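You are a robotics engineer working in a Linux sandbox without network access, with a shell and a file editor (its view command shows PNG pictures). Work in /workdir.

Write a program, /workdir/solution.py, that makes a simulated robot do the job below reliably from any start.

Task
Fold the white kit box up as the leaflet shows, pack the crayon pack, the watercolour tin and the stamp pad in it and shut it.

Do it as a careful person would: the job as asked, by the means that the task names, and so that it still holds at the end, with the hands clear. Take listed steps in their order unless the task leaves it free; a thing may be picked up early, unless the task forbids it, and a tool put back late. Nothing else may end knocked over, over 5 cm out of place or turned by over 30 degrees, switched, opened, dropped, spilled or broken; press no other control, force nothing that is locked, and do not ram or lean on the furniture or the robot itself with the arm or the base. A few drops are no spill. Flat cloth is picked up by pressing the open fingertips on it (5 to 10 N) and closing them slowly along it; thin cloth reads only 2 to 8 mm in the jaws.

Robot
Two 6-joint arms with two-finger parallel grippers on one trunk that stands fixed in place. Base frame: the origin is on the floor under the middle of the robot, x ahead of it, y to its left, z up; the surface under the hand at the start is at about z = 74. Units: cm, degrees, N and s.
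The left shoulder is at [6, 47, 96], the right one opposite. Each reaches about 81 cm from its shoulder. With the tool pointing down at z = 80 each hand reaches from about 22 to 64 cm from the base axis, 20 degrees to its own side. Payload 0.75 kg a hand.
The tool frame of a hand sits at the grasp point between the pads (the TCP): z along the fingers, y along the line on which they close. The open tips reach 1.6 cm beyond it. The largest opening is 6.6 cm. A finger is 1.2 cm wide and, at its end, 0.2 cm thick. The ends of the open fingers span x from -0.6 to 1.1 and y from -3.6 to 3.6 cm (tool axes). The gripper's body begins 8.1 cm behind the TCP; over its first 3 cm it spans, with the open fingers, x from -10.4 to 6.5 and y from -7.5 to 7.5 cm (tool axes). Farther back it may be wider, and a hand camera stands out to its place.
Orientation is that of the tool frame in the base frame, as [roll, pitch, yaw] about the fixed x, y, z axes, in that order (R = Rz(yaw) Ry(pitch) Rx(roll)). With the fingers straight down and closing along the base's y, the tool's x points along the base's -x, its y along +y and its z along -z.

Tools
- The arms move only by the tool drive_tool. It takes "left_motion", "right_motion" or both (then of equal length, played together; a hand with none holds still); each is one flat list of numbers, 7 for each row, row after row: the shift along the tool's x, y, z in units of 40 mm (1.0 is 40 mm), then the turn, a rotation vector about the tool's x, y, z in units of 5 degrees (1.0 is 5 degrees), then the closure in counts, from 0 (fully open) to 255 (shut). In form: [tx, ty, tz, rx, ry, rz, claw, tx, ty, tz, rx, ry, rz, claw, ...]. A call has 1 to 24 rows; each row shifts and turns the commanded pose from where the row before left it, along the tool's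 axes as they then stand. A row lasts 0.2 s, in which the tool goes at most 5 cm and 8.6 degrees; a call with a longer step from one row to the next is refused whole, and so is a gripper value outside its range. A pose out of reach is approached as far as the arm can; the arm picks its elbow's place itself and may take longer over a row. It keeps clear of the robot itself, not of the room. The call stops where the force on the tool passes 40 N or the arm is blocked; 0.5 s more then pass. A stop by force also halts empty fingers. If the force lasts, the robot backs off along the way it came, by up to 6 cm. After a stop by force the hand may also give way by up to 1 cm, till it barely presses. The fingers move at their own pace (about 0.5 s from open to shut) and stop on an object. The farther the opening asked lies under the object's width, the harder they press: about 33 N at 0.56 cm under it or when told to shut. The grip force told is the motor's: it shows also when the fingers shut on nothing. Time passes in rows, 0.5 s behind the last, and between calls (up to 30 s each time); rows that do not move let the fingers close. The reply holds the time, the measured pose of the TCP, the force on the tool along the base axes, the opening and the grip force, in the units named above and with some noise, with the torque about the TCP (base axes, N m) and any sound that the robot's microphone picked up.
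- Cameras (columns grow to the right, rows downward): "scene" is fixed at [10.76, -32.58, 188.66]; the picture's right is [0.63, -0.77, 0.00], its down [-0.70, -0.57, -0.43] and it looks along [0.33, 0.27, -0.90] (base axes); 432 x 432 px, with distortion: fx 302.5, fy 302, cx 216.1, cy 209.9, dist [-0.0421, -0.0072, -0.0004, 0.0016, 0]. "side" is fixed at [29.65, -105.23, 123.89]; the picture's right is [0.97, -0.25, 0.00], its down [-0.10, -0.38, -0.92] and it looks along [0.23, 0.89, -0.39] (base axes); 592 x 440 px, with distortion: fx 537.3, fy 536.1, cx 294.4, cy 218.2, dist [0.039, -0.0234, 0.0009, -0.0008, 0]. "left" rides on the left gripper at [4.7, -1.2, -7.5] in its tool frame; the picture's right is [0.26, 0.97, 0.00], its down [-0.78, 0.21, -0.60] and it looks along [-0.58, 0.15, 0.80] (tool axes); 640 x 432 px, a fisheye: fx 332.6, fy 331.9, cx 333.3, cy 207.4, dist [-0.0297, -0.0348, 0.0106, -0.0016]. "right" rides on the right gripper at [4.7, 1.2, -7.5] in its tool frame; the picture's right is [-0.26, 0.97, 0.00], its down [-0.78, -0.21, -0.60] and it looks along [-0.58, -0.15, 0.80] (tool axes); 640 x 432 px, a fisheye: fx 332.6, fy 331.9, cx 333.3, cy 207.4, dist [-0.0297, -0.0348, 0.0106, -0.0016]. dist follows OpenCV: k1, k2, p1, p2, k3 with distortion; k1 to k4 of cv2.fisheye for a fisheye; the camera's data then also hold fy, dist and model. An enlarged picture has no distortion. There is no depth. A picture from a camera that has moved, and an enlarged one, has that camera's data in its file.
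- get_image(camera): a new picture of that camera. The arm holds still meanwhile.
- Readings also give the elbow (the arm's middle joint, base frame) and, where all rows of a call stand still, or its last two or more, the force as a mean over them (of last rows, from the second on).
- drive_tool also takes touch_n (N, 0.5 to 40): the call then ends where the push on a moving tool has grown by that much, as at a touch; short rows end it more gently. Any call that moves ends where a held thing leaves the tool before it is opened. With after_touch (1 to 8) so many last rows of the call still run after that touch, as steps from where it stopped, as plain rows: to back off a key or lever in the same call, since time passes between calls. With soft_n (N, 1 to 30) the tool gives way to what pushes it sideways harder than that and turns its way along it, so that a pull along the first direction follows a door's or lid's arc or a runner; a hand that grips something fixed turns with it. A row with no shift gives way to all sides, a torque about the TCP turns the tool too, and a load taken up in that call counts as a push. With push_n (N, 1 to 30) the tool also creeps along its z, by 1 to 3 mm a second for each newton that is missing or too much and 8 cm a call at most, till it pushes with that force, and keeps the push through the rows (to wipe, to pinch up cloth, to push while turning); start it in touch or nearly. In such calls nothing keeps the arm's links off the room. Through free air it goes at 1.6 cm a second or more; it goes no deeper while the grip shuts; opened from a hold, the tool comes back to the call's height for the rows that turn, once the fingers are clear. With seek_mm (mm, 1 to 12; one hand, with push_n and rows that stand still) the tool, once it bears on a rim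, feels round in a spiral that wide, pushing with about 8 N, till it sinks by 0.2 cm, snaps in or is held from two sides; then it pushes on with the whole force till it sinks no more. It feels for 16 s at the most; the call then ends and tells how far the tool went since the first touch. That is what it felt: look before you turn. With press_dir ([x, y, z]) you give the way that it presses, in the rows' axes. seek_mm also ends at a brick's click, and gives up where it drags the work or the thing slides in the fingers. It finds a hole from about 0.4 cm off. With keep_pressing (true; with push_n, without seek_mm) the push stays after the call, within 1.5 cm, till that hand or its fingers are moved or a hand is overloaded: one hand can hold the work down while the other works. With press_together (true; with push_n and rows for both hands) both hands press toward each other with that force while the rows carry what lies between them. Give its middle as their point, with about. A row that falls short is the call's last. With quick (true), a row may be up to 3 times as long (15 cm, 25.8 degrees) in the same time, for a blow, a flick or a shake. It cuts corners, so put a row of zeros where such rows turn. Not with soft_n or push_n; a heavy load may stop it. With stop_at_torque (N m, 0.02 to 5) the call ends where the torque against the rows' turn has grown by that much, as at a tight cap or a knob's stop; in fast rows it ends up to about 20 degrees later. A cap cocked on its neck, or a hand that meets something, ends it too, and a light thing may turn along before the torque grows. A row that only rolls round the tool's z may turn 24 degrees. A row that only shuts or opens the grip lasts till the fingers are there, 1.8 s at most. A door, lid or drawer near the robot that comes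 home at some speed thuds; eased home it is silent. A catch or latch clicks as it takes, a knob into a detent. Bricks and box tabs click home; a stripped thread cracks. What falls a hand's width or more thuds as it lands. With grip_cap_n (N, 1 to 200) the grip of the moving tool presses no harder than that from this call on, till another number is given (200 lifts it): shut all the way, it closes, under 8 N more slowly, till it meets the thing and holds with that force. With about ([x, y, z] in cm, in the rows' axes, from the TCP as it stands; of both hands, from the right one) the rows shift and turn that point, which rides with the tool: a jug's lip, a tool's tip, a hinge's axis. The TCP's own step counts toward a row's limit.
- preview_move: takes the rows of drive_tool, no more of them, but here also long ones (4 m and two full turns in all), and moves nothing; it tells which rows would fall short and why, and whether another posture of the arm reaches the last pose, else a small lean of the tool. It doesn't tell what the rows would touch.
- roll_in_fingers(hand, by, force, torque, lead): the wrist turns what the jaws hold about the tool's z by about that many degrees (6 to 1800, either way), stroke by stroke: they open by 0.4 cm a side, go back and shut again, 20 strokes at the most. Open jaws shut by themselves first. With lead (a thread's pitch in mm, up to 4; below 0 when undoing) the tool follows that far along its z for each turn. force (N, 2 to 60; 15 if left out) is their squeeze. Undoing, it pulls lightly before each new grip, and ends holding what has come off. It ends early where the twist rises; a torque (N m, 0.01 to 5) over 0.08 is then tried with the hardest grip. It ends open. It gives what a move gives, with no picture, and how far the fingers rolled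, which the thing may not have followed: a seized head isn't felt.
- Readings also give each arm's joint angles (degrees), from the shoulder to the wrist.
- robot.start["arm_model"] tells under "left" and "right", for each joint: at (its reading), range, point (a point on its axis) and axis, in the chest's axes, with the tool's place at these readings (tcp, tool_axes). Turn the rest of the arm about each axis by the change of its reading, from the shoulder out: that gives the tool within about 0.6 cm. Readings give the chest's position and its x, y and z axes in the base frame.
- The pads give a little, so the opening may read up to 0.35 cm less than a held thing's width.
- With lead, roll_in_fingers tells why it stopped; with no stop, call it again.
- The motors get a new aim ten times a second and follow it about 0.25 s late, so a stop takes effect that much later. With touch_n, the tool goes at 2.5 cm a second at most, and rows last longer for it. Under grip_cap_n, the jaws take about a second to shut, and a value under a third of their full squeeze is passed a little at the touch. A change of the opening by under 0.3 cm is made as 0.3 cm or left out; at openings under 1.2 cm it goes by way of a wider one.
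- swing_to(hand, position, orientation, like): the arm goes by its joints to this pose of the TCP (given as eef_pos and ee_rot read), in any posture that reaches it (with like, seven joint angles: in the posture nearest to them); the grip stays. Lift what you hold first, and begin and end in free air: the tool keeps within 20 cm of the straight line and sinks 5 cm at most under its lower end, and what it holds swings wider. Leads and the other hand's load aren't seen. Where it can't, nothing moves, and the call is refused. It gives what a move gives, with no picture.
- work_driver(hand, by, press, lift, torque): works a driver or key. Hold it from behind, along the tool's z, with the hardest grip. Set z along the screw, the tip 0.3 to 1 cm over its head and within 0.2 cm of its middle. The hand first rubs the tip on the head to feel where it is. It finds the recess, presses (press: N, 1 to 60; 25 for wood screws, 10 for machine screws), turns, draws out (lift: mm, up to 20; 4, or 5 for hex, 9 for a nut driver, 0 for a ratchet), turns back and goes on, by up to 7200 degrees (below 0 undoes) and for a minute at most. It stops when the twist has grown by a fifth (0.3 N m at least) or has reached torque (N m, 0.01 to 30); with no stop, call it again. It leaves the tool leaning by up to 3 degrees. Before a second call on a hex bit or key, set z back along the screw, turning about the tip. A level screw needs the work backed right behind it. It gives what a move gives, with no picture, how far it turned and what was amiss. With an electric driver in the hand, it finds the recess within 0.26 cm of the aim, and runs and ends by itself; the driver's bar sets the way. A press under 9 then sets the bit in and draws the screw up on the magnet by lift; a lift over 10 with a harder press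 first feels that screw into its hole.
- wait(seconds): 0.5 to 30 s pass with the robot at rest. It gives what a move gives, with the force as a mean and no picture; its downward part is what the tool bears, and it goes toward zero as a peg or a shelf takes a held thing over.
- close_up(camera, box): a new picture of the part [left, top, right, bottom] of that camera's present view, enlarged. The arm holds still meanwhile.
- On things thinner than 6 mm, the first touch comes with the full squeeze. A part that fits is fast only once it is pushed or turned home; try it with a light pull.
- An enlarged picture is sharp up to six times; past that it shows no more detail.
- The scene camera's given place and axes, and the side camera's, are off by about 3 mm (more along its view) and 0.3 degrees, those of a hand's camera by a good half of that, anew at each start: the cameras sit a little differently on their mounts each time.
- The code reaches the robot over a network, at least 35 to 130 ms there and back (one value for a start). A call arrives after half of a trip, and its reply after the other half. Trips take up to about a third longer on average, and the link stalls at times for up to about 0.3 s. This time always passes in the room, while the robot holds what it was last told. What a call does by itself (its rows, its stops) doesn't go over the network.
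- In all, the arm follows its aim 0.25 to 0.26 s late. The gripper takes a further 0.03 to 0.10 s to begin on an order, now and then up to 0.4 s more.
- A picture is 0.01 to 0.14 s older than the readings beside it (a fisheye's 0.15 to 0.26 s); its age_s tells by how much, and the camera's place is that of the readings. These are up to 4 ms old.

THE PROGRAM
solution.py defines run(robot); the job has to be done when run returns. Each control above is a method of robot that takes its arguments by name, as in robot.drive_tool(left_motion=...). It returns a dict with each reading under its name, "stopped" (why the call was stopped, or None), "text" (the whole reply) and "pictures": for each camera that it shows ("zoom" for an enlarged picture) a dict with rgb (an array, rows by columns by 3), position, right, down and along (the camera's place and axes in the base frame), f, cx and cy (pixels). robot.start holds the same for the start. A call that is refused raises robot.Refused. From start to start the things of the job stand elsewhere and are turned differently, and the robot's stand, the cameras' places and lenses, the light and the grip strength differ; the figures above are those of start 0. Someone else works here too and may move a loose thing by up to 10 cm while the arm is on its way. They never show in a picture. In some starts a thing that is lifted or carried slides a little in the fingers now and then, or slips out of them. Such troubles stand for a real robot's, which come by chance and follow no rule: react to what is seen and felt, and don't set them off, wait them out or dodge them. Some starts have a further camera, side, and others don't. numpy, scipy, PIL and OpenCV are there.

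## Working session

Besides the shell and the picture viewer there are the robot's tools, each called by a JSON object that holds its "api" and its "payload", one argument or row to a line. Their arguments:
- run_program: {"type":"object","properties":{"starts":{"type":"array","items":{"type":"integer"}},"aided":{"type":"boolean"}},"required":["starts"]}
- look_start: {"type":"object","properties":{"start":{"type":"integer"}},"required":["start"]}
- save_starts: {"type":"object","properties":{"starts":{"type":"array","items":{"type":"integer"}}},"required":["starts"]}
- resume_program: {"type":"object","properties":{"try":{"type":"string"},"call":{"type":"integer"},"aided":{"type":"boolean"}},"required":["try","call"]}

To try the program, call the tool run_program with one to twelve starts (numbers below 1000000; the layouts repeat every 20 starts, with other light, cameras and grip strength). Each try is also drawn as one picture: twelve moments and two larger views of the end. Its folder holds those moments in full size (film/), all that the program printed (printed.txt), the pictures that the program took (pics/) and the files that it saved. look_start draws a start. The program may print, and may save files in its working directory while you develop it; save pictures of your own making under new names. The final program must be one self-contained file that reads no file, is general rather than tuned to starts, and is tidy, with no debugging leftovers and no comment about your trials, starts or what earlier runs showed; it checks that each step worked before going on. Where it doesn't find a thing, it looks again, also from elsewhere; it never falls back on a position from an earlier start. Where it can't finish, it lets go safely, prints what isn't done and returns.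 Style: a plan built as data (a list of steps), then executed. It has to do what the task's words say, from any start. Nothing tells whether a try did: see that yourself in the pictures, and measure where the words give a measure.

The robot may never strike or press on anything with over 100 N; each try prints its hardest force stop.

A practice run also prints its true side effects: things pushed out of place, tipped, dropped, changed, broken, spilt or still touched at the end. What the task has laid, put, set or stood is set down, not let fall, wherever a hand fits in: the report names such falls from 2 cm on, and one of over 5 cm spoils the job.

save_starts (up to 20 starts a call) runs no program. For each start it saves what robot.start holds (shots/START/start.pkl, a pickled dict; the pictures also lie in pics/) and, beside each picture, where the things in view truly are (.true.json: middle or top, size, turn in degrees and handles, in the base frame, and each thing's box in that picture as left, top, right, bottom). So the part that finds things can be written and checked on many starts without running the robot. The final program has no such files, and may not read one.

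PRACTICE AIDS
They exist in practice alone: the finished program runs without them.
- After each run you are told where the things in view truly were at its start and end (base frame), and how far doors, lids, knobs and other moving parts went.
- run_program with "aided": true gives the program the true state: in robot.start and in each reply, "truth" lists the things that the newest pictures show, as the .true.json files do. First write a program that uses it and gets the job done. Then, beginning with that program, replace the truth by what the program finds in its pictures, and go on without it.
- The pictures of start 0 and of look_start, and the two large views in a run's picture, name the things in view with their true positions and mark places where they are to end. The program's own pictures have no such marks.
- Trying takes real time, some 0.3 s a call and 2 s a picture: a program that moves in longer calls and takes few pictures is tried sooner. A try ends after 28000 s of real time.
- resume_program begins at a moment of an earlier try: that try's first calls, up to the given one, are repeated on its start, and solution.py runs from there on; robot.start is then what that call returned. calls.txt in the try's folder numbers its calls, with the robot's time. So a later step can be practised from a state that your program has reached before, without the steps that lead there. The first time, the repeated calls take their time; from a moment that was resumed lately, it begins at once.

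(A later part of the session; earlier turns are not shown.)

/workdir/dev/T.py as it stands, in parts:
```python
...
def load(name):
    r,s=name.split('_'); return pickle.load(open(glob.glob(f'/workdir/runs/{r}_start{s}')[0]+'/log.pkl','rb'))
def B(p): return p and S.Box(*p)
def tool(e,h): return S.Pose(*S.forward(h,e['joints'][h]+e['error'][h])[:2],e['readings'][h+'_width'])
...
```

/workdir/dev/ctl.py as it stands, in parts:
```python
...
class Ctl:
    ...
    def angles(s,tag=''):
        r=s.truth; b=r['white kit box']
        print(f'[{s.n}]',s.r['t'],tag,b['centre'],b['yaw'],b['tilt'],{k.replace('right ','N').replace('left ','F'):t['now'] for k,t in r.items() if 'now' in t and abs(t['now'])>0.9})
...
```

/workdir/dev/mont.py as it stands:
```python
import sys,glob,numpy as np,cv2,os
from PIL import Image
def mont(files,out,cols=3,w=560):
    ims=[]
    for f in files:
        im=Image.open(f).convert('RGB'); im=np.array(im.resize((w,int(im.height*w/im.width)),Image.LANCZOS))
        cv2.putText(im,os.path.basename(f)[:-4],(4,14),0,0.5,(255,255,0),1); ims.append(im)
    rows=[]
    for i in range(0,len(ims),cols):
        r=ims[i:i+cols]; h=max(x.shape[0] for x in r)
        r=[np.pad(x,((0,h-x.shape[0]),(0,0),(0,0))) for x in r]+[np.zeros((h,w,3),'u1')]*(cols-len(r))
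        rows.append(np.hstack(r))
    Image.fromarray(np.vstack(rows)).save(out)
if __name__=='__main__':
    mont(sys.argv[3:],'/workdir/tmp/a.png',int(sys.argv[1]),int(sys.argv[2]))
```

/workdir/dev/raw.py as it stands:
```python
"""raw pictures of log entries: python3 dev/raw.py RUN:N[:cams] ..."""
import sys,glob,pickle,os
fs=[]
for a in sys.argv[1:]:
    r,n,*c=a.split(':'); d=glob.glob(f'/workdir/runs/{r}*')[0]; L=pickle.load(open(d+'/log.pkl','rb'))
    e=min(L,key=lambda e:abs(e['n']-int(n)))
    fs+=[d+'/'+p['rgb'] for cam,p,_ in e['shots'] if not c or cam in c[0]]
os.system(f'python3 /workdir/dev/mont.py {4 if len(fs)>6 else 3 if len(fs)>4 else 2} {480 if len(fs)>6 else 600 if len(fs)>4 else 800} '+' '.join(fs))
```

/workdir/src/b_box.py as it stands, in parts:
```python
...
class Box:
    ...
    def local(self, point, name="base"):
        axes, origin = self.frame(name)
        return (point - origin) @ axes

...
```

```bash
cd /workdir && python3 - <<'E'
import sys; sys.path.insert(0,'dev')
from T import *
for d in sorted(glob.glob('runs/089_*')+glob.glob('runs/09[01]_*')):
    L=[e for e in pickle.load(open(d+'/log.pkl','rb')) if e['step']==7 and e['true']]
    out=[]
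    for e in L:
        if e['caller'] in('rock_inner_wall','straddle_wall'):
            t,f=B(e['true']),B(e['found']); p=t.local(tool(e,'left').tip)
            out.append(f"{'S' if e['caller'][0]=='s' else ''}{t.angles['front']:.0f}({f.angles['front']:.0f})/{t.angles['inner']:.0f}/{t.angles['far']:.0f}@{p[1]:.1f},{p[2]:.1f}")
    print(d[5:],' '.join(out))
E
python3 dev/raw.py 091_start2:378:scene,side 091_start2:384:scene,side
```

```text
089_start10 74(75)/87/79@5.5,6.7 91(92)/88/82@4.7,6.1 86(87)/94/81@5.4,5.9 86(87)/96/81@5.8,6.0 85(86)/97/82@6.1,6.2 68(69)/96/82@5.7,6.3 75(76)/110/90@4.9,5.3
089_start13 81(82)/84/80@6.2,6.8 86(87)/91/80@6.6,6.4 86(87)/95/81@6.9,6.1 83(84)/99/83@6.0,5.9 86(87)/114/86@6.3,5.3 86(86)/115/86@6.5,5.4 85(86)/115/87@6.6,5.5 84(86)/115/87@7.1,5.6 86(87)/100/85@5.7,6.1 80(81)/115/90@6.3,5.4
089_start15 77(77)/88/79@5.6,6.7 91(91)/91/82@4.9,6.0 85(86)/105/83@5.3,5.7 87(87)/115/86@5.7,5.3 86(86)/115/86@5.9,5.4 85(86)/115/87@6.4,5.7 82(83)/102/85@5.1,5.9 78(79)/113/90@5.8,5.5
089_start16 77(78)/89/80@5.4,6.6 90(90)/95/80@4.6,5.9 90(89)/108/82@5.3,5.3 89(89)/110/83@5.4,5.4 88(89)/111/84@5.6,5.4 87(88)/112/85@6.0,5.6 86(87)/112/85@6.2,5.8 70(70)/100/82@5.3,6.4 77(77)/113/90@4.6,5.0
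089_start19 84(85)/93/82@5.5,6.3 81(82)/100/84@5.7,6.2 82(84)/107/86@6.0,6.0 81(82)/99/84@5.2,6.1 79(81)/112/90@5.5,5.6
090_start10 76(76)/84/79@5.4,6.6 90(91)/87/81@4.7,6.1 85(86)/93/81@5.5,6.1 85(86)/95/81@5.7,5.9 84(85)/96/82@6.1,6.0 72(74)/95/82@5.5,6.2 79(80)/111/90@4.9,5.1 S81(82)/114/90@2.4,3.3
090_start13 82(83)/87/80@6.1,6.6 85(86)/94/81@6.5,6.2 85(86)/100/82@6.9,6.1 83(85)/98/83@6.2,6.0 82(82)/108/86@6.4,5.8 84(84)/118/88@6.7,5.3 S83(84)/118/89@6.5,5.2
090_start15 82(83)/88/80@5.7,6.4 85(86)/96/81@5.7,6.0 86(87)/105/83@6.0,5.9 86(86)/107/84@6.5,5.9 71(72)/100/82@5.5,6.4 79(81)/114/90@4.5,4.9 S82(81)/117/90@2.4,3.2
090_start16 88(89)/87/80@5.6,6.2 85(86)/98/82@5.7,6.0 85(86)/102/83@6.1,5.9 74(74)/96/82@5.4,6.5 81(81)/113/90@4.9,5.0 S82(83)/116/90@2.8,3.3
090_start9 75(77)/87/78@6.1,6.6 89(90)/89/81@5.5,6.0 84(85)/95/82@6.0,6.1 83(84)/97/84@6.3,6.0 82(84)/98/84@6.7,6.0 70(71)/98/82@6.1,6.2 76(78)/111/90@5.4,5.2 S79(80)/114/89@2.5,3.4
091_start0 77(78)/88/80@5.9,6.6 89(90)/93/80@5.2,5.9 89(90)/97/80@5.6,5.9 88(89)/99/81@6.0,6.0 87(88)/98/82@6.7,6.0 71(73)/98/82@5.9,6.4 77(78)/111/90@5.3,5.3 S80(81)/114/90@2.5,3.5
091_start1 89(90)/88/79@5.7,6.3 89(90)/96/80@6.1,6.1 89(89)/101/81@6.3,6.2 84(85)/97/83@5.4,6.1 80(81)/106/86@5.8,5.9 82(82)/115/89@6.1,5.5 S82(82)/116/89@2.2,3.3
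091_start10 79(79)/81/79@5.5,6.6 91(91)/84/79@4.8,6.1 90(91)/88/79@5.4,6.2 88(90)/89/79@5.9,6.1 76(77)/92/81@5.3,6.3 86(88)/96/84@4.5,5.8 81(81)/111/88@5.2,5.3 S83(83)/116/89@2.2,3.1
091_start2 72(73)/88/80@6.3,6.8 84(82)/91/81@5.9,6.2 82(82)/95/82@6.2,6.0 82(82)/97/82@6.7,6.2 81(81)/98/83@7.2,6.3 71(71)/97/82@6.3,6.4 76(77)/110/90@5.7,5.4 S77(80)/111/89@2.4,4.9 63(63)/102/82@6.4,6.4 68(68)/111/91@5.7,5.6 S70(70)/111/91@5.8,5.3 64(64)/102/83@6.5,6.4 69(70)/111/90@5.9,5.7 S71(71)/111/90@5.9,5.3 62(63)/103/82@6.5,6.4 69(70)/111/91@5.9,5.6 S71(72)/111/91@6.0,5.3
091_start3 73(74)/88/81@5.7,6.5 86(87)/92/81@5.0,5.8 86(87)/95/81@5.5,5.9 85(87)/97/82@6.0,5.8 85(86)/97/82@6.5,6.1 67(68)/98/83@5.8,6.3 70(72)/108/90@5.0,5.5 S73(75)/108/90@5.0,5.2
091_start4 72(73)/91/80@5.3,6.7 85(86)/94/83@4.8,5.8 80(81)/107/86@5.3,5.6 83(83)/117/90@4.5,4.6 S83(83)/117/90@4.5,4.3
091_start5 74(75)/92/80@5.9,6.3 85(85)/95/84@5.1,5.8 76(78)/104/86@5.9,5.8 80(81)/113/90@4.9,5.0 S83(85)/118/90@5.0,4.4
091_start6 85(86)/93/81@6.3,6.3 87(88)/108/84@6.4,5.7 88(89)/112/85@6.8,5.6 71(72)/100/83@5.8,6.3 78(79)/112/90@5.6,5.1 S82(83)/117/90@3.4,3.5
```

View /workdir/tmp/a.png

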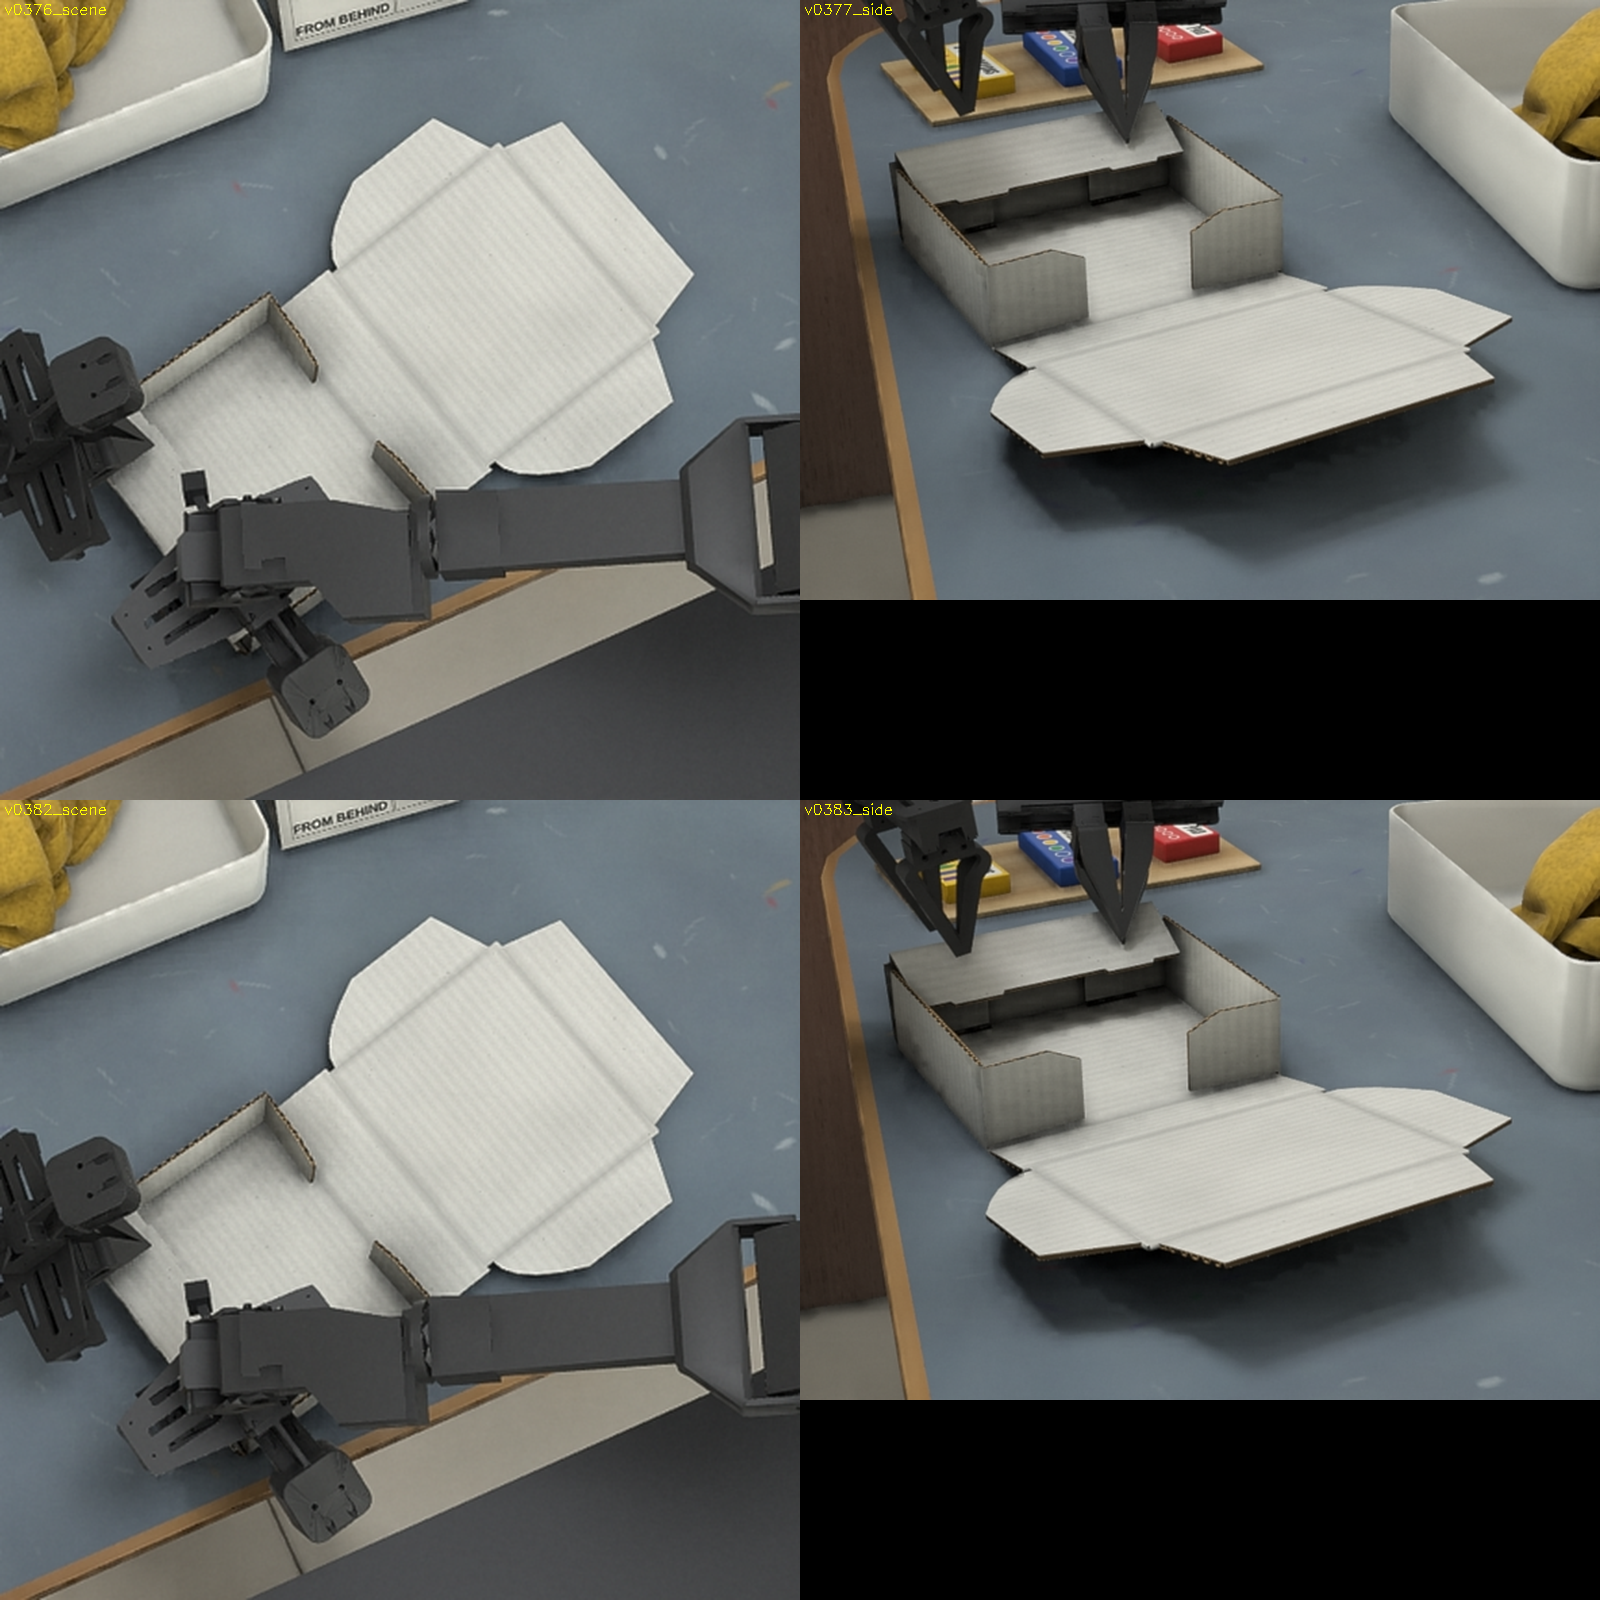

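```bash
cd /workdir && grep -A100 "== pack the waterc" runs/091_start10/out.txt | sed 's/in box \[[^]]*\]//; s/fresh True//' | cut -c1-175; for s in 0 1 3 4 5 6; do grep "jaws moved" runs/091_start$s/out.txt; done
```

```text
== pack the watercolour tin
[663] 882s watercolour tin: [41.7 32.8 74.4] -94  19/26 views 3  tilt 0  off [ 0.2 -0.4 -0.2] -4 w6.57
[667] 886s watercolour tin: [41.8 32.5 74.4] -91  35/35 views 3  tilt 0  off [ 0.3 -0.7 -0.2] -1 w6.57
[671] 888s watercolour tin: [42.  32.6 74.3] -94  26/26 views 3  tilt 0  off [ 0.5 -0.6 -0.3] -4 w6.57
  ~675 jaws moved [0.3 0.  0. ] e [ 0.   0.2 -0.3] z 74.7 w4.96 [-4.  0.  3.]
[678] 896s pack: [38.4  2.6 74.2] th 3 up [-0.  0.] lid=4 flap=60
[681] 896s watercolour tin: [42.2  1.9 82. ] -87  26/29 views 3  tilt 0  off [ 0.1 -0.7 -0.1] -2 w4.96
[692] 906s watercolour tin: [41.8  2.2 74.2] -87  28/28 views 3  tilt 0  off [-0.  -0.5 -0.1] -1 w5.77
[696] 906s carry_out: [38.5  2.5 74.2] th 3 up [-0. -0.] flap=56
== mark 16 call 696 t 906
== pack the crayon pack
[701] 909s crayon pack: [32.5 32.3 74.4] -85  23/25 views 3  tilt 0  off [ 0.2 -0.6 -0.2] -0 w5.77
[705] 912s crayon pack: [32.6 32.3 74.5] -86  38/38 views 3  tilt 0  off [ 0.3 -0.6 -0.1] -1 w6.57
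[709] 914s crayon pack: [32.7 32.3 74.5] -88  32/32 views 3  tilt 0  off [ 0.4 -0.6 -0.1] -3 w6.57
  ~713 jaws moved [ 0.3 -0.1  0. ] e [ 0.1  0.1 -0.1] z 74.9 w5.12 [ 1. -2.  3.]
  [714] TXT stopped in row 5 (left hand): the held thing left the tool; the commanded pose is now the measured one
pack the crayon pack: the hand does not hold the crayon pack
[725] 933s <lambda>: [38.5  2.5 74.1] th 3 up [-0.  0.] back=25 lid=9
[730] 935s crayon pack: [33.1 32.5 74.4] -82  22/24 views 3  tilt 0  off [ 0.1 -0.5 -0.2] 1 w6.6
[734] 938s crayon pack: [33.2 32.5 74.5] -83  36/36 views 3  tilt 0  off [ 0.2 -0.5 -0.1] -0 w6.6
[738] 940s crayon pack: [33.3 32.4 74.5] -85  30/30 views 3  tilt 0  off [ 0.3 -0.6 -0.1] -2 w6.6
  ~742 jaws moved [0.3 0.1 0. ] e [ 0.   0.2 -0.2] z 74.8 w5.12 [-3.  0.  3.]
[745] 948s pack: [38.5  2.5 74.2] th 3 up [-0. -0.] back=22 lid=4 flap=60
[748] 948s crayon pack: [35.5  1.7 82.4] -90  26/26 views 3  tilt 0  off [ 0.1 -0.5 -0.1] -3 w5.12
[759] 957s crayon pack: [35.2  1.9 74.3] -87  28/28 views 3  tilt 0  off [-0.  -0.5 -0. ] -1 w6.01
[763] 957s carry_out: [38.5  2.5 74.2] th 3 up [-0. -0.] flap=56
== mark 17 call 763 t 957
== pack the stamp pad
[768] 960s stamp pad: [50.9 33.  74.4] -88  27/36 views 3  tilt 0  off [ 0.2 -0.6 -0.2] -4 w6.01
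[772] 965s stamp pad: [50.9 32.8 74.4] -85  36/36 views 3  tilt 0  off [ 0.2 -0.8 -0.2] -1 w6.6
[776] 967s stamp pad: [50.9 32.9 74.3] -85  32/32 views 3  tilt 0  off [ 0.2 -0.7 -0.3] -1 w6.6
  ~781 jaws moved [-0.2  0.   0. ] e [-0.  -0.1 -0.3] z 74.8 w5.15 [3. 0. 6.]
  [782] TXT stopped in row 5 (left hand): the held thing left the tool; the commanded pose is now the measured one
pack the stamp pad: the hand does not hold the stamp pad
[793] 986s <lambda>: [38.5  2.5 74.1] th 3 up [-0.  0.] back=24 lid=9
[798] 988s stamp pad: [50.9 32.9 74.3] -88  30/36 views 3  tilt 0  off [ 0.2 -0.5 -0.3] -3 w6.57
[802] 993s stamp pad: [50.9 32.7 74.4] -86  36/36 views 3  tilt 0  off [ 0.2 -0.7 -0.2] -1 w6.57
[807] 996s stamp pad: [50.9 32.7 74.3] -86  32/32 views 3  tilt 0  off [ 0.2 -0.7 -0.3] -1 w6.57
  ~811 jaws moved [0. 0. 0.] e [-0.1 -0.1 -0.3] z 74.7 w5.15 [3. 0. 5.]
[814] 1004s pack: [38.5  2.5 74.2] th 3 up [ 0. -0.] back=22 flap=60
[817] 1004s stamp pad: [38.6  2.  82.3] -89  22/23 views 3  tilt 1  off [ 0.2 -0.4  0. ] -2 w5.15
[827] 1012s stamp pad: [38.4  2.1 75.7] -88  30/30 views 3  tilt 2  off [ 0.2 -0.4 -0.3] -1 w6.04
[831] 1012s carry_out: [38.5  2.5 74.2] th 3 up [-0. -0.] lid=5 flap=56
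== mark 18 call 831 t 1012
== shut the lid
[835] 1016s approach: [38.5  2.5 74.2] th 3 up [-0. -0.] 
[843] 1024s approach: [38.5  2.4 74.2] th 3 up [-0. -0.] back=26 lid=9 | L [-0.5  7.6  5.5] e[-0.3 -0.2  0. ] F[-1 -1 21] w0.0
[850] 1042s raise_back: [38.6  2.5 74.1] th 3 up [-0.  0.] back=36 lid=19 NBE=93 NW=96 FW=86 | L [-0.5  7.6  5.5] e[-0.3 -0.2  0. ] F[-1  1 21] w0.0
[854] 1044s approach: [38.6  2.5 74.1] th 3 up [-0.  0.]  | L [-0.5  7.6  5.5] e[-0.3 -0.2  0. ] F[-1  0 22] w0.0
[859] 1050s span_back: [38.5  2.5 74.1] th 3 up [ 0. -0.] back=85 lid=49 | L [-0.4  7.4  5.5] e[-0.3 -0.2  0. ] F[ 0  1 21] w0.0 | R [ 0.3 -6.4  6.4] e[ 0.2 -0.1  0.2] F[ 0 -2
  ~863 go back=85 lid=48 flap=56 NW=96 FW=86 NBE=93 FBE=93 L [ 0.1 13.1 16.6] e [0.2 0.1 0.1] [-0. -0. -6.]
[867] 1058s approach: [38.5  2.5 74.2] th 3 up [-0.  0.]  | R [ 0.3 -6.3  6.8] e[0.3 0.1 0.5] F[ 2  0 -4] w6.6
  ~873 go back=85 lid=51 flap=93 NW=96 FW=86 NBE=93 FBE=93 L [ 0.1  1.9 15.3] e [ 0.   0.1 -0. ] [1. 1. 6.]
  ~876 go back=86 lid=75 flap=90 NW=96 FW=88 NBE=89 FBE=89 L [0.1 5.2 9.6] e [ 0.2  0.  -0.1] [ 1. -0.  3.]
  ~879 go back=86 lid=77 flap=92 NW=96 FW=88 NBE=89 FBE=89 L [0.2 5.4 9. ] e [ 0.2 -0.1  0.7] [ 0.  1. 12.]
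  ~882 go back=87 lid=83 flap=93 NW=96 FW=88 NBE=89 FBE=89 L [0.1 5.8 7.4] e [ 0.2 -0.1  0.4] [-1.  1.  9.]
  ~885 go back=87 lid=83 flap=93 NW=96 FW=88 NBE=89 FBE=89 L [0.1 5.7 7.3] e [ 0.1 -0.1  0.4] [-2.  3. -2.]
  ~888 go back=87 lid=84 flap=93 NW=96 FW=88 NBE=89 FBE=89 L [0.3 5.6 7.2] e [ 0.5 -0.5  1.7] [-2.  6. 26.]
shut the lid: the lid jams
[902] 1091s <lambda>: [38.8  3.3 74.1] th 2 up [-0.  0.] lid=84 flap=92 ## off [ 0.  -0.4  0.1] 1d flap+15
[906] 1097s approach: [38.8  3.3 74.1] th 2 up [0. 0.] back=93 ## off [ 0.1 -0.4  0. ] 1d flap+15
[915] 1107s approach: [38.8  3.3 74.1] th 2 up [0. 0.]  | L [-0.1  7.8  5.4] e[ 0.1  0.1 -0. ] F[-1  0 22] w0.0 ## off [ 0.1 -0.4  0. ] 1d flap+14
[920] 1112s span_back: [38.8  3.3 74.1] th 2 up [0. 0.] back=87 NBE=89 FBE=89 FW=82 | L [-0.   7.7  5.3] e[ 0.1  0.1 -0. ] F[-1  1 20] w0.0 | R [-0.1 -6.4  6.1] e[-0. -0.  0.]
  ~924 go back=87 lid=84 flap=92 NW=96 FW=88 NBE=89 FBE=89 L [ 0.4 13.4 16.5] e [0.1 0.1 0.2] [-1. -1. -5.]
[928] 1118s approach: [38.8  3.2 74.1] th 2 up [0. 0.] FW=88 | R [ 0.1 -6.3  6.4] e[0.2 0.1 0.3] F[ 1  1 -3] w6.6 ## off [ 0.1 -0.4  0. ] 1d flap+12
  ~933 go back=87 lid=84 flap=92 NW=96 FW=88 NBE=89 FBE=89 L [0.2 6.8 6.7] e [-0.  -0.1 -0.2] [-5.  5.  2.]
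  ~936 go back=87 lid=87 flap=91 NW=96 FW=88 NBE=89 FBE=89 L [0.3 7.  5.4] e [ 0.1 -0.1 -0.1] [ 1. -2.  4.]
  ~939 go back=88 lid=92 flap=87 NW=96 FW=88 NBE=90 FBE=90 L [0.2 6.8 3.9] e [ 0.   0.1 -0.1] [ 1. -0.  3.]
  ~942 go back=88 lid=92 flap=87 NW=96 FW=88 NBE=90 FBE=90 L [0.2 6.8 3.8] e [ 0.   0.1 -0.2] [ 1. -1.  3.]
  ~947 go back=90 lid=93 flap=87 NW=96 FW=88 NBE=92 FBE=92 L [0.2 7.  3.2] e [ 0.   0.3 -0.6] [ 3. -2. 10.]
  ~951 go back=88 lid=95 flap=85 NW=96 FW=82 NBE=90 FBE=90 L [ 0.2 10.8  7.9] e [ 0.2 -0.   0.3] [ 6. -4. -5.]
[960] 1154s carry_out: [39.   3.2 74.1] th 2 up [0. 0.] lid=95 flap=85 NBE=93 FBE=93 FW=82
== mark 19 call 960 t 1154
END [39.1  2.9 74.1] th 1 up [-0. -0.] front=90 top=80 inner=100 back=87 lid=96 flap=87 near=90 NFE=90 NBE=93 NW=99 far=90 FFE=90 FBE=93 FW=82 real 2371
  ~610 jaws moved [0.  0.1 0. ] e [-0.1  0.1 -0.1] z 74.9 w4.96 [-2.  1.  3.]
  ~648 jaws moved [0. 0. 0.] e [ 0.  -0.1 -0.1] z 74.9 w5.1 [3. 1. 5.]
  ~685 jaws moved [ 0.1 -0.1  0. ] e [-0.2 -0.1 -0.3] z 75.0 w5.16 [ 4. -0.  6.]
  ~643 jaws moved [0.2 0.  0.1] e [0.1 0.1 0. ] z 75.0 w4.97 [-0.  0.  8.]
  ~681 jaws moved [0.2 0.  0. ] e [ 0.2 -0.1 -0. ] z 75.0 w5.1 [ 1. -0.  5.]
  ~718 jaws moved [0.1 0.  0. ] e [-0.  -0.1 -0.2] z 74.8 w5.18 [-1.  1.  6.]
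  ~595 jaws moved [0. 0. 0.] e [-0.1 -0.1 -0.3] z 75.0 w4.97 [ 5. -1.  5.]
  ~633 jaws moved [0.1 0.  0. ] e [ 0.1 -0.1 -0.1] z 74.9 w5.12 [3. 1. 5.]
  ~671 jaws moved [-0.1  0.   0. ] e [-0.2  0.2 -0.5] z 74.8 w5.14 [ 1. -1.  3.]
  ~574 jaws moved [-0.4  0.1  0.1] e [-0.2 -0.1 -0.3] z 74.9 w4.97 [-2.  1.  3.]
  ~612 jaws moved [-0.3  0.   0. ] e [-0.1 -0.2 -0.1] z 74.9 w5.1 [-2. -0.  3.]
  ~649 jaws moved [-0.3  0.1  0. ] e [-0.2 -0.1 -0.2] z 74.8 w5.13 [-2.  1.  8.]
  ~594 jaws moved [ 0.  -0.1  0. ] e [-0.  -0.1 -0.3] z 75.0 w4.97 [ 0. -0.  4.]
  ~631 jaws moved [-0.1  0.   0. ] e [-0.1 -0.  -0.2] z 74.8 w5.11 [ 2. -1.  4.]
  ~675 jaws moved [0.1 0.  0. ] e [ 0.   0.1 -0.4] z 74.9 w5.14 [-4. -0.  4.]
  ~602 jaws moved [0. 0. 0.] e [ 0.2 -0.1  0.3] z 75.0 w4.99 [-5.  1. 10.]
  ~642 jaws moved [-0.3  0.   0. ] e [ 0.   0.1 -0. ] z 74.9 w5.1 [0. 0. 6.]
  ~680 jaws moved [0.3 0.  0. ] e [ 0.3 -0.1  0. ] z 75.0 w5.22 [0. 1. 8.]
```

```bash
cd /workdir && for s in 0 1 3 4 5 6; do echo "# $s"; grep -A100 "== shut the lid" runs/091_start$s/out.txt | grep "~\|carry_out\|span_back" | cut -c1-125 | tail -n +2 | sed -n '2,12p'; done | grep -v "lid=4[0-9] flap=5"; python3 dev/raw.py 091_start10:960
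```

```text
# 0
  ~747 go back=88 lid=51 flap=88 NW=97 FW=87 NBE=93 FBE=93 L [-0.2  3.4 14.3] e [0.1 0.1 0. ] [4. 0. 5.]
  ~750 go back=88 lid=70 flap=94 NW=97 FW=88 NBE=93 FBE=93 L [-0.2  5.7  9.6] e [ 0.2  0.1 -0. ] [1. 0. 4.]
  ~753 go back=88 lid=76 flap=95 NW=97 FW=88 NBE=93 FBE=93 L [-0.1  6.1  8.2] e [ 0.2  0.1 -0. ] [ 2. -1.  3.]
  ~756 go back=88 lid=80 flap=94 NW=97 FW=88 NBE=93 FBE=93 L [-0.1  6.3  7.1] e [0.2 0.  0.1] [ 2. -1.  4.]
  ~759 go back=88 lid=81 flap=94 NW=97 FW=88 NBE=93 FBE=93 L [-0.2  7.2  7.1] e [ 0.1 -0.   0.1] [-2.  2. -5.]
  ~762 go back=88 lid=87 flap=92 NW=97 FW=88 NBE=93 FBE=93 L [-0.2  7.3  5.5] e [ 0.2 -0.   0. ] [ 1. -1.  5.]
  ~765 go back=88 lid=92 flap=88 NW=97 FW=88 NBE=91 FBE=91 L [-0.2  7.   4. ] e [0.1 0.  0. ] [ 1. -1.  3.]
  ~768 go back=89 lid=92 flap=88 NW=97 FW=88 NBE=91 FBE=91 L [-0.2  7.1  3.9] e [ 0.1  0.2 -0.1] [-1. -0.  2.]
  ~773 go back=90 lid=93 flap=87 NW=97 FW=87 NBE=91 FBE=92 L [-0.3  7.3  3.4] e [-0.   0.4 -0.6] [ 3. -2. 10.]
  ~777 go back=88 lid=94 flap=86 NW=97 FW=88 NBE=91 FBE=90 L [-0. 11.  8.] e [ 0.3 -0.1  0.2] [ 7. -5. -4.]
[786] 975s carry_out: [38.7  2.5 74.1] th 2 up [-0.  0.] back=86 lid=94 flap=86 FBE=91
# 1
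  ~779 go back=88 lid=53 flap=98 NW=98 FW=90 NBE=93 FBE=93 L [ 0.6  3.7 13.6] e [-0.   0.2 -0.1] [-6.  9.  3.]
  ~782 go back=87 lid=72 flap=100 NW=98 FW=90 NBE=93 FBE=93 L [0.6 5.5 9.6] e [ 0.1  0.1 -0.1] [2. 1. 4.]
  ~785 go back=87 lid=78 flap=100 NW=98 FW=90 NBE=93 FBE=93 L [0.7 5.9 8.1] e [ 0.2  0.1 -0.1] [1. 1. 4.]
  ~788 go back=87 lid=83 flap=97 NW=98 FW=90 NBE=91 FBE=91 L [0.7 6.1 7. ] e [0.2 0.1 0. ] [1. 1. 3.]
  ~791 go back=87 lid=83 flap=93 NW=98 FW=90 NBE=91 FBE=91 L [0.5 6.9 7.2] e [ 0.1 -0.1  0.3] [-2.  1. -3.]
  ~794 go back=87 lid=88 flap=91 NW=98 FW=90 NBE=89 FBE=90 L [0.6 7.  5.5] e [ 0.2 -0.1  0.1] [ 2. -1.  4.]
  ~797 go back=89 lid=93 flap=87 NW=98 FW=90 NBE=90 FBE=90 L [0.7 7.  4. ] e [0.2 0.1 0. ] [1. 0. 4.]
  ~800 go back=89 lid=93 flap=88 NW=98 FW=90 NBE=90 FBE=90 L [0.7 7.  3.9] e [ 0.2  0.1 -0. ] [1. 0. 4.]
  ~805 go back=90 lid=92 flap=88 NW=98 FW=90 NBE=90 FBE=91 L [0.6 7.1 3.8] e [ 0.2  0.2 -0.2] [-0.  0. 14.]
  ~809 go back=89 lid=93 flap=87 NW=98 FW=90 NBE=90 FBE=90 L [ 0.7 11.   8.3] e [ 0.2 -0.1  0.2] [ 6. -6. -5.]
[818] 1036s carry_out: [37.7  2.6 74.1] th 3 up [-0.  0.] lid=93 flap=87
# 3
  ~733 go back=85 lid=54 flap=82 NW=95 FW=90 NBE=93 FBE=94 L [-0.6  3.  14.1] e [-0.   0.2 -0.1] [1. 1. 4.]
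  ~736 go back=85 lid=72 flap=92 NW=95 FW=90 NBE=89 FBE=90 L [-0.5  5.2  9.6] e [ 0.2  0.1 -0. ] [ 2. -1.  3.]
  ~739 go back=86 lid=77 flap=92 NW=95 FW=90 NBE=89 FBE=90 L [-0.5  5.7  8.1] e [ 0.2  0.1 -0.1] [1. 0. 3.]
  ~742 go back=87 lid=81 flap=93 NW=95 FW=90 NBE=89 FBE=90 L [-0.4  5.9  7. ] e [ 0.2 -0.   0. ] [ 2. -1.  4.]
  ~745 go back=87 lid=82 flap=93 NW=95 FW=90 NBE=89 FBE=90 L [-0.5  6.8  7.2] e [ 0.1 -0.1  0.3] [-3.  2. -2.]
  ~748 go back=87 lid=86 flap=92 NW=95 FW=90 NBE=89 FBE=90 L [-0.5  6.9  5.6] e [ 0.1 -0.1  0.1] [ 2. -2.  4.]
  ~751 go back=88 lid=92 flap=88 NW=95 FW=90 NBE=90 FBE=90 L [-0.5  6.6  4. ] e [ 0.1 -0.  -0. ] [ 2. -2.  4.]
  ~754 go back=88 lid=92 flap=88 NW=95 FW=90 NBE=90 FBE=90 L [-0.5  6.6  4. ] e [ 0.1 -0.  -0.1] [ 3. -1.  3.]
  ~759 go back=90 lid=92 flap=88 NW=95 FW=89 NBE=93 FBE=90 L [-0.7  6.9  3.3] e [-0.1  0.3 -0.7] [ 3. -2.  9.]
  ~763 go back=88 lid=95 flap=85 NW=95 FW=89 NBE=90 FBE=90 L [-0.5 10.5  7.9] e [ 0.2 -0.2  0.2] [ 6. -6. -5.]
[772] 942s carry_out: [39.4  2.4 74.1] th 2 up [0. 0.] lid=95 flap=85 FBE=91
# 4
  ~711 go back=87 lid=52 flap=92 NW=102 FW=96 NBE=93 FBE=94 L [-0.1  3.1 14. ] e [ 0.1  0.1 -0.1] [1. 0. 4.]
  ~714 go back=86 lid=73 flap=94 NW=103 FW=96 NBE=93 FBE=94 L [-0.1  5.3  9.5] e [ 0.2  0.  -0.1] [0. 0. 5.]
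  ~717 go back=86 lid=78 flap=94 NW=103 FW=96 NBE=90 FBE=91 L [-0.1  5.6  8.1] e [ 0.2  0.  -0.1] [ 1. -1.  5.]
  ~720 go back=87 lid=82 flap=93 NW=103 FW=95 NBE=89 FBE=90 L [-0.1  5.9  7. ] e [ 0.2 -0.   0. ] [ 1. -0.  4.]
  ~723 go back=87 lid=83 flap=93 NW=103 FW=95 NBE=89 FBE=90 L [-0.2  6.7  7.2] e [ 0.2 -0.2  0.2] [-2.  2. -3.]
  ~726 go back=87 lid=88 flap=91 NW=103 FW=95 NBE=90 FBE=90 L [-0.2  6.9  5.4] e [ 0.1 -0.1 -0.1] [ 1. -2.  4.]
  ~729 go back=88 lid=93 flap=87 NW=103 FW=95 NBE=90 FBE=90 L [-0.2  6.7  3.9] e [ 0.1 -0.  -0.1] [ 0. -1.  3.]
  ~732 go back=88 lid=93 flap=87 NW=103 FW=95 NBE=90 FBE=90 L [-0.2  6.6  3.9] e [ 0.1  0.  -0.1] [ 0. -1.  3.]
  ~737 go back=89 lid=94 flap=86 NW=101 FW=95 NBE=90 FBE=90 L [-0.2  6.8  3.5] e [ 0.   0.2 -0.4] [-2.  1. 12.]
  ~741 go back=88 lid=95 flap=85 NW=101 FW=95 NBE=90 FBE=90 L [-0.2 10.6  8. ] e [ 0.3 -0.2  0.1] [ 6. -3. -4.]
[750] 1010s carry_out: [39.2  2.9 74.1] th 1 up [-0.  0.] lid=95 flap=85 FBE=87
# 5
  ~736 go back=88 lid=52 flap=93 NW=95 FW=91 NBE=93 FBE=93 L [-0.1  3.6 14.1] e [0.1 0.1 0.1] [1. 2. 4.]
  ~739 go back=86 lid=72 flap=97 NW=95 FW=91 NBE=93 FBE=93 L [-0.1  5.5  9.6] e [ 0.1  0.  -0. ] [1. 0. 3.]
  ~742 go back=86 lid=78 flap=96 NW=95 FW=91 NBE=92 FBE=92 L [-0.1  5.9  8. ] e [ 0.2  0.  -0.1] [1. 0. 4.]
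  ~745 go back=87 lid=83 flap=93 NW=95 FW=91 NBE=90 FBE=90 L [-0.   6.1  6.8] e [ 0.2 -0.  -0.1] [ 2. -1.  4.]
  ~748 go back=87 lid=83 flap=93 NW=95 FW=91 NBE=90 FBE=90 L [-0.1  7.   7.1] e [ 0.1 -0.1  0.2] [-2.  1. -3.]
  ~751 go back=87 lid=88 flap=91 NW=95 FW=91 NBE=90 FBE=90 L [-0.1  7.1  5.5] e [ 0.1 -0.1  0. ] [ 1. -2.  4.]
  ~754 go back=88 lid=93 flap=86 NW=95 FW=91 NBE=90 FBE=90 L [-0.1  6.9  4. ] e [ 0.1  0.  -0. ] [ 1. -1.  3.]
  ~757 go back=89 lid=93 flap=87 NW=95 FW=91 NBE=90 FBE=90 L [-0.1  7.   3.9] e [ 0.1  0.1 -0.1] [ 0. -1.  3.]
  ~762 go back=90 lid=93 flap=87 NW=95 FW=91 NBE=90 FBE=90 L [-0.1  7.1  3.6] e [ 0.1  0.3 -0.2] [ 3. -2. 10.]
  ~766 go back=88 lid=95 flap=85 NW=95 FW=91 NBE=90 FBE=90 L [ 0.  11.1  8.3] e [0.2 0.  0.3] [ 5. -4. -4.]
[775] 983s carry_out: [38.8  2.4 74.1] th 3 up [-0.  0.] lid=95 flap=85
# 6
  ~741 go back=89 lid=52 flap=102 NW=95 FW=88 NBE=92 FBE=93 L [ 0.2  3.8 13.8] e [0.3 0.1 0. ] [-4.  6.  3.]
  ~744 go back=89 lid=71 flap=100 NW=102 FW=88 NBE=92 FBE=93 L [0.2 6.  9.5] e [ 0.2  0.3 -0.1] [0. 0. 4.]
  ~747 go back=89 lid=77 flap=101 NW=102 FW=88 NBE=92 FBE=93 L [0.2 6.3 8. ] e [ 0.3  0.2 -0.2] [1. 1. 4.]
  ~750 go back=89 lid=82 flap=99 NW=102 FW=88 NBE=92 FBE=93 L [0.2 6.6 6.9] e [ 0.3  0.2 -0.1] [0. 2. 4.]
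  ~753 go back=88 lid=81 flap=95 NW=102 FW=88 NBE=92 FBE=93 L [-0.1  7.2  7.1] e [ 0.1 -0.1  0.1] [-1.  2. -3.]
  ~756 go back=89 lid=86 flap=92 NW=102 FW=88 NBE=92 FBE=93 L [-0.1  7.4  5.5] e [ 0. -0.  0.] [ 2. -2.  4.]
  ~759 go back=90 lid=91 flap=89 NW=102 FW=88 NBE=94 FBE=93 L [0.1 7.4 3.9] e [ 0.3  0.1 -0.1] [-1.  2.  4.]
  ~762 go back=91 lid=91 flap=89 NW=102 FW=88 NBE=94 FBE=93 L [0.1 7.3 3.9] e [ 0.3  0.2 -0.1] [0. 1. 4.]
  ~767 go back=90 lid=92 flap=88 NW=102 FW=88 NBE=94 FBE=93 L [0.1 7.4 3.6] e [ 0.2  0.3 -0.3] [ 2. -0. 12.]
  ~771 go back=88 lid=94 flap=86 NW=102 FW=88 NBE=91 FBE=90 L [-0.3 11.2  8.1] e [-0.1 -0.1  0.1] [ 6. -5. -4.]
[780] 975s carry_out: [38.3  2.1 74.1] th 1 up [-0.  0.] back=87 lid=94 flap=86 ## off [ 0.1  0.2 -0. ] 0d NW+7
```

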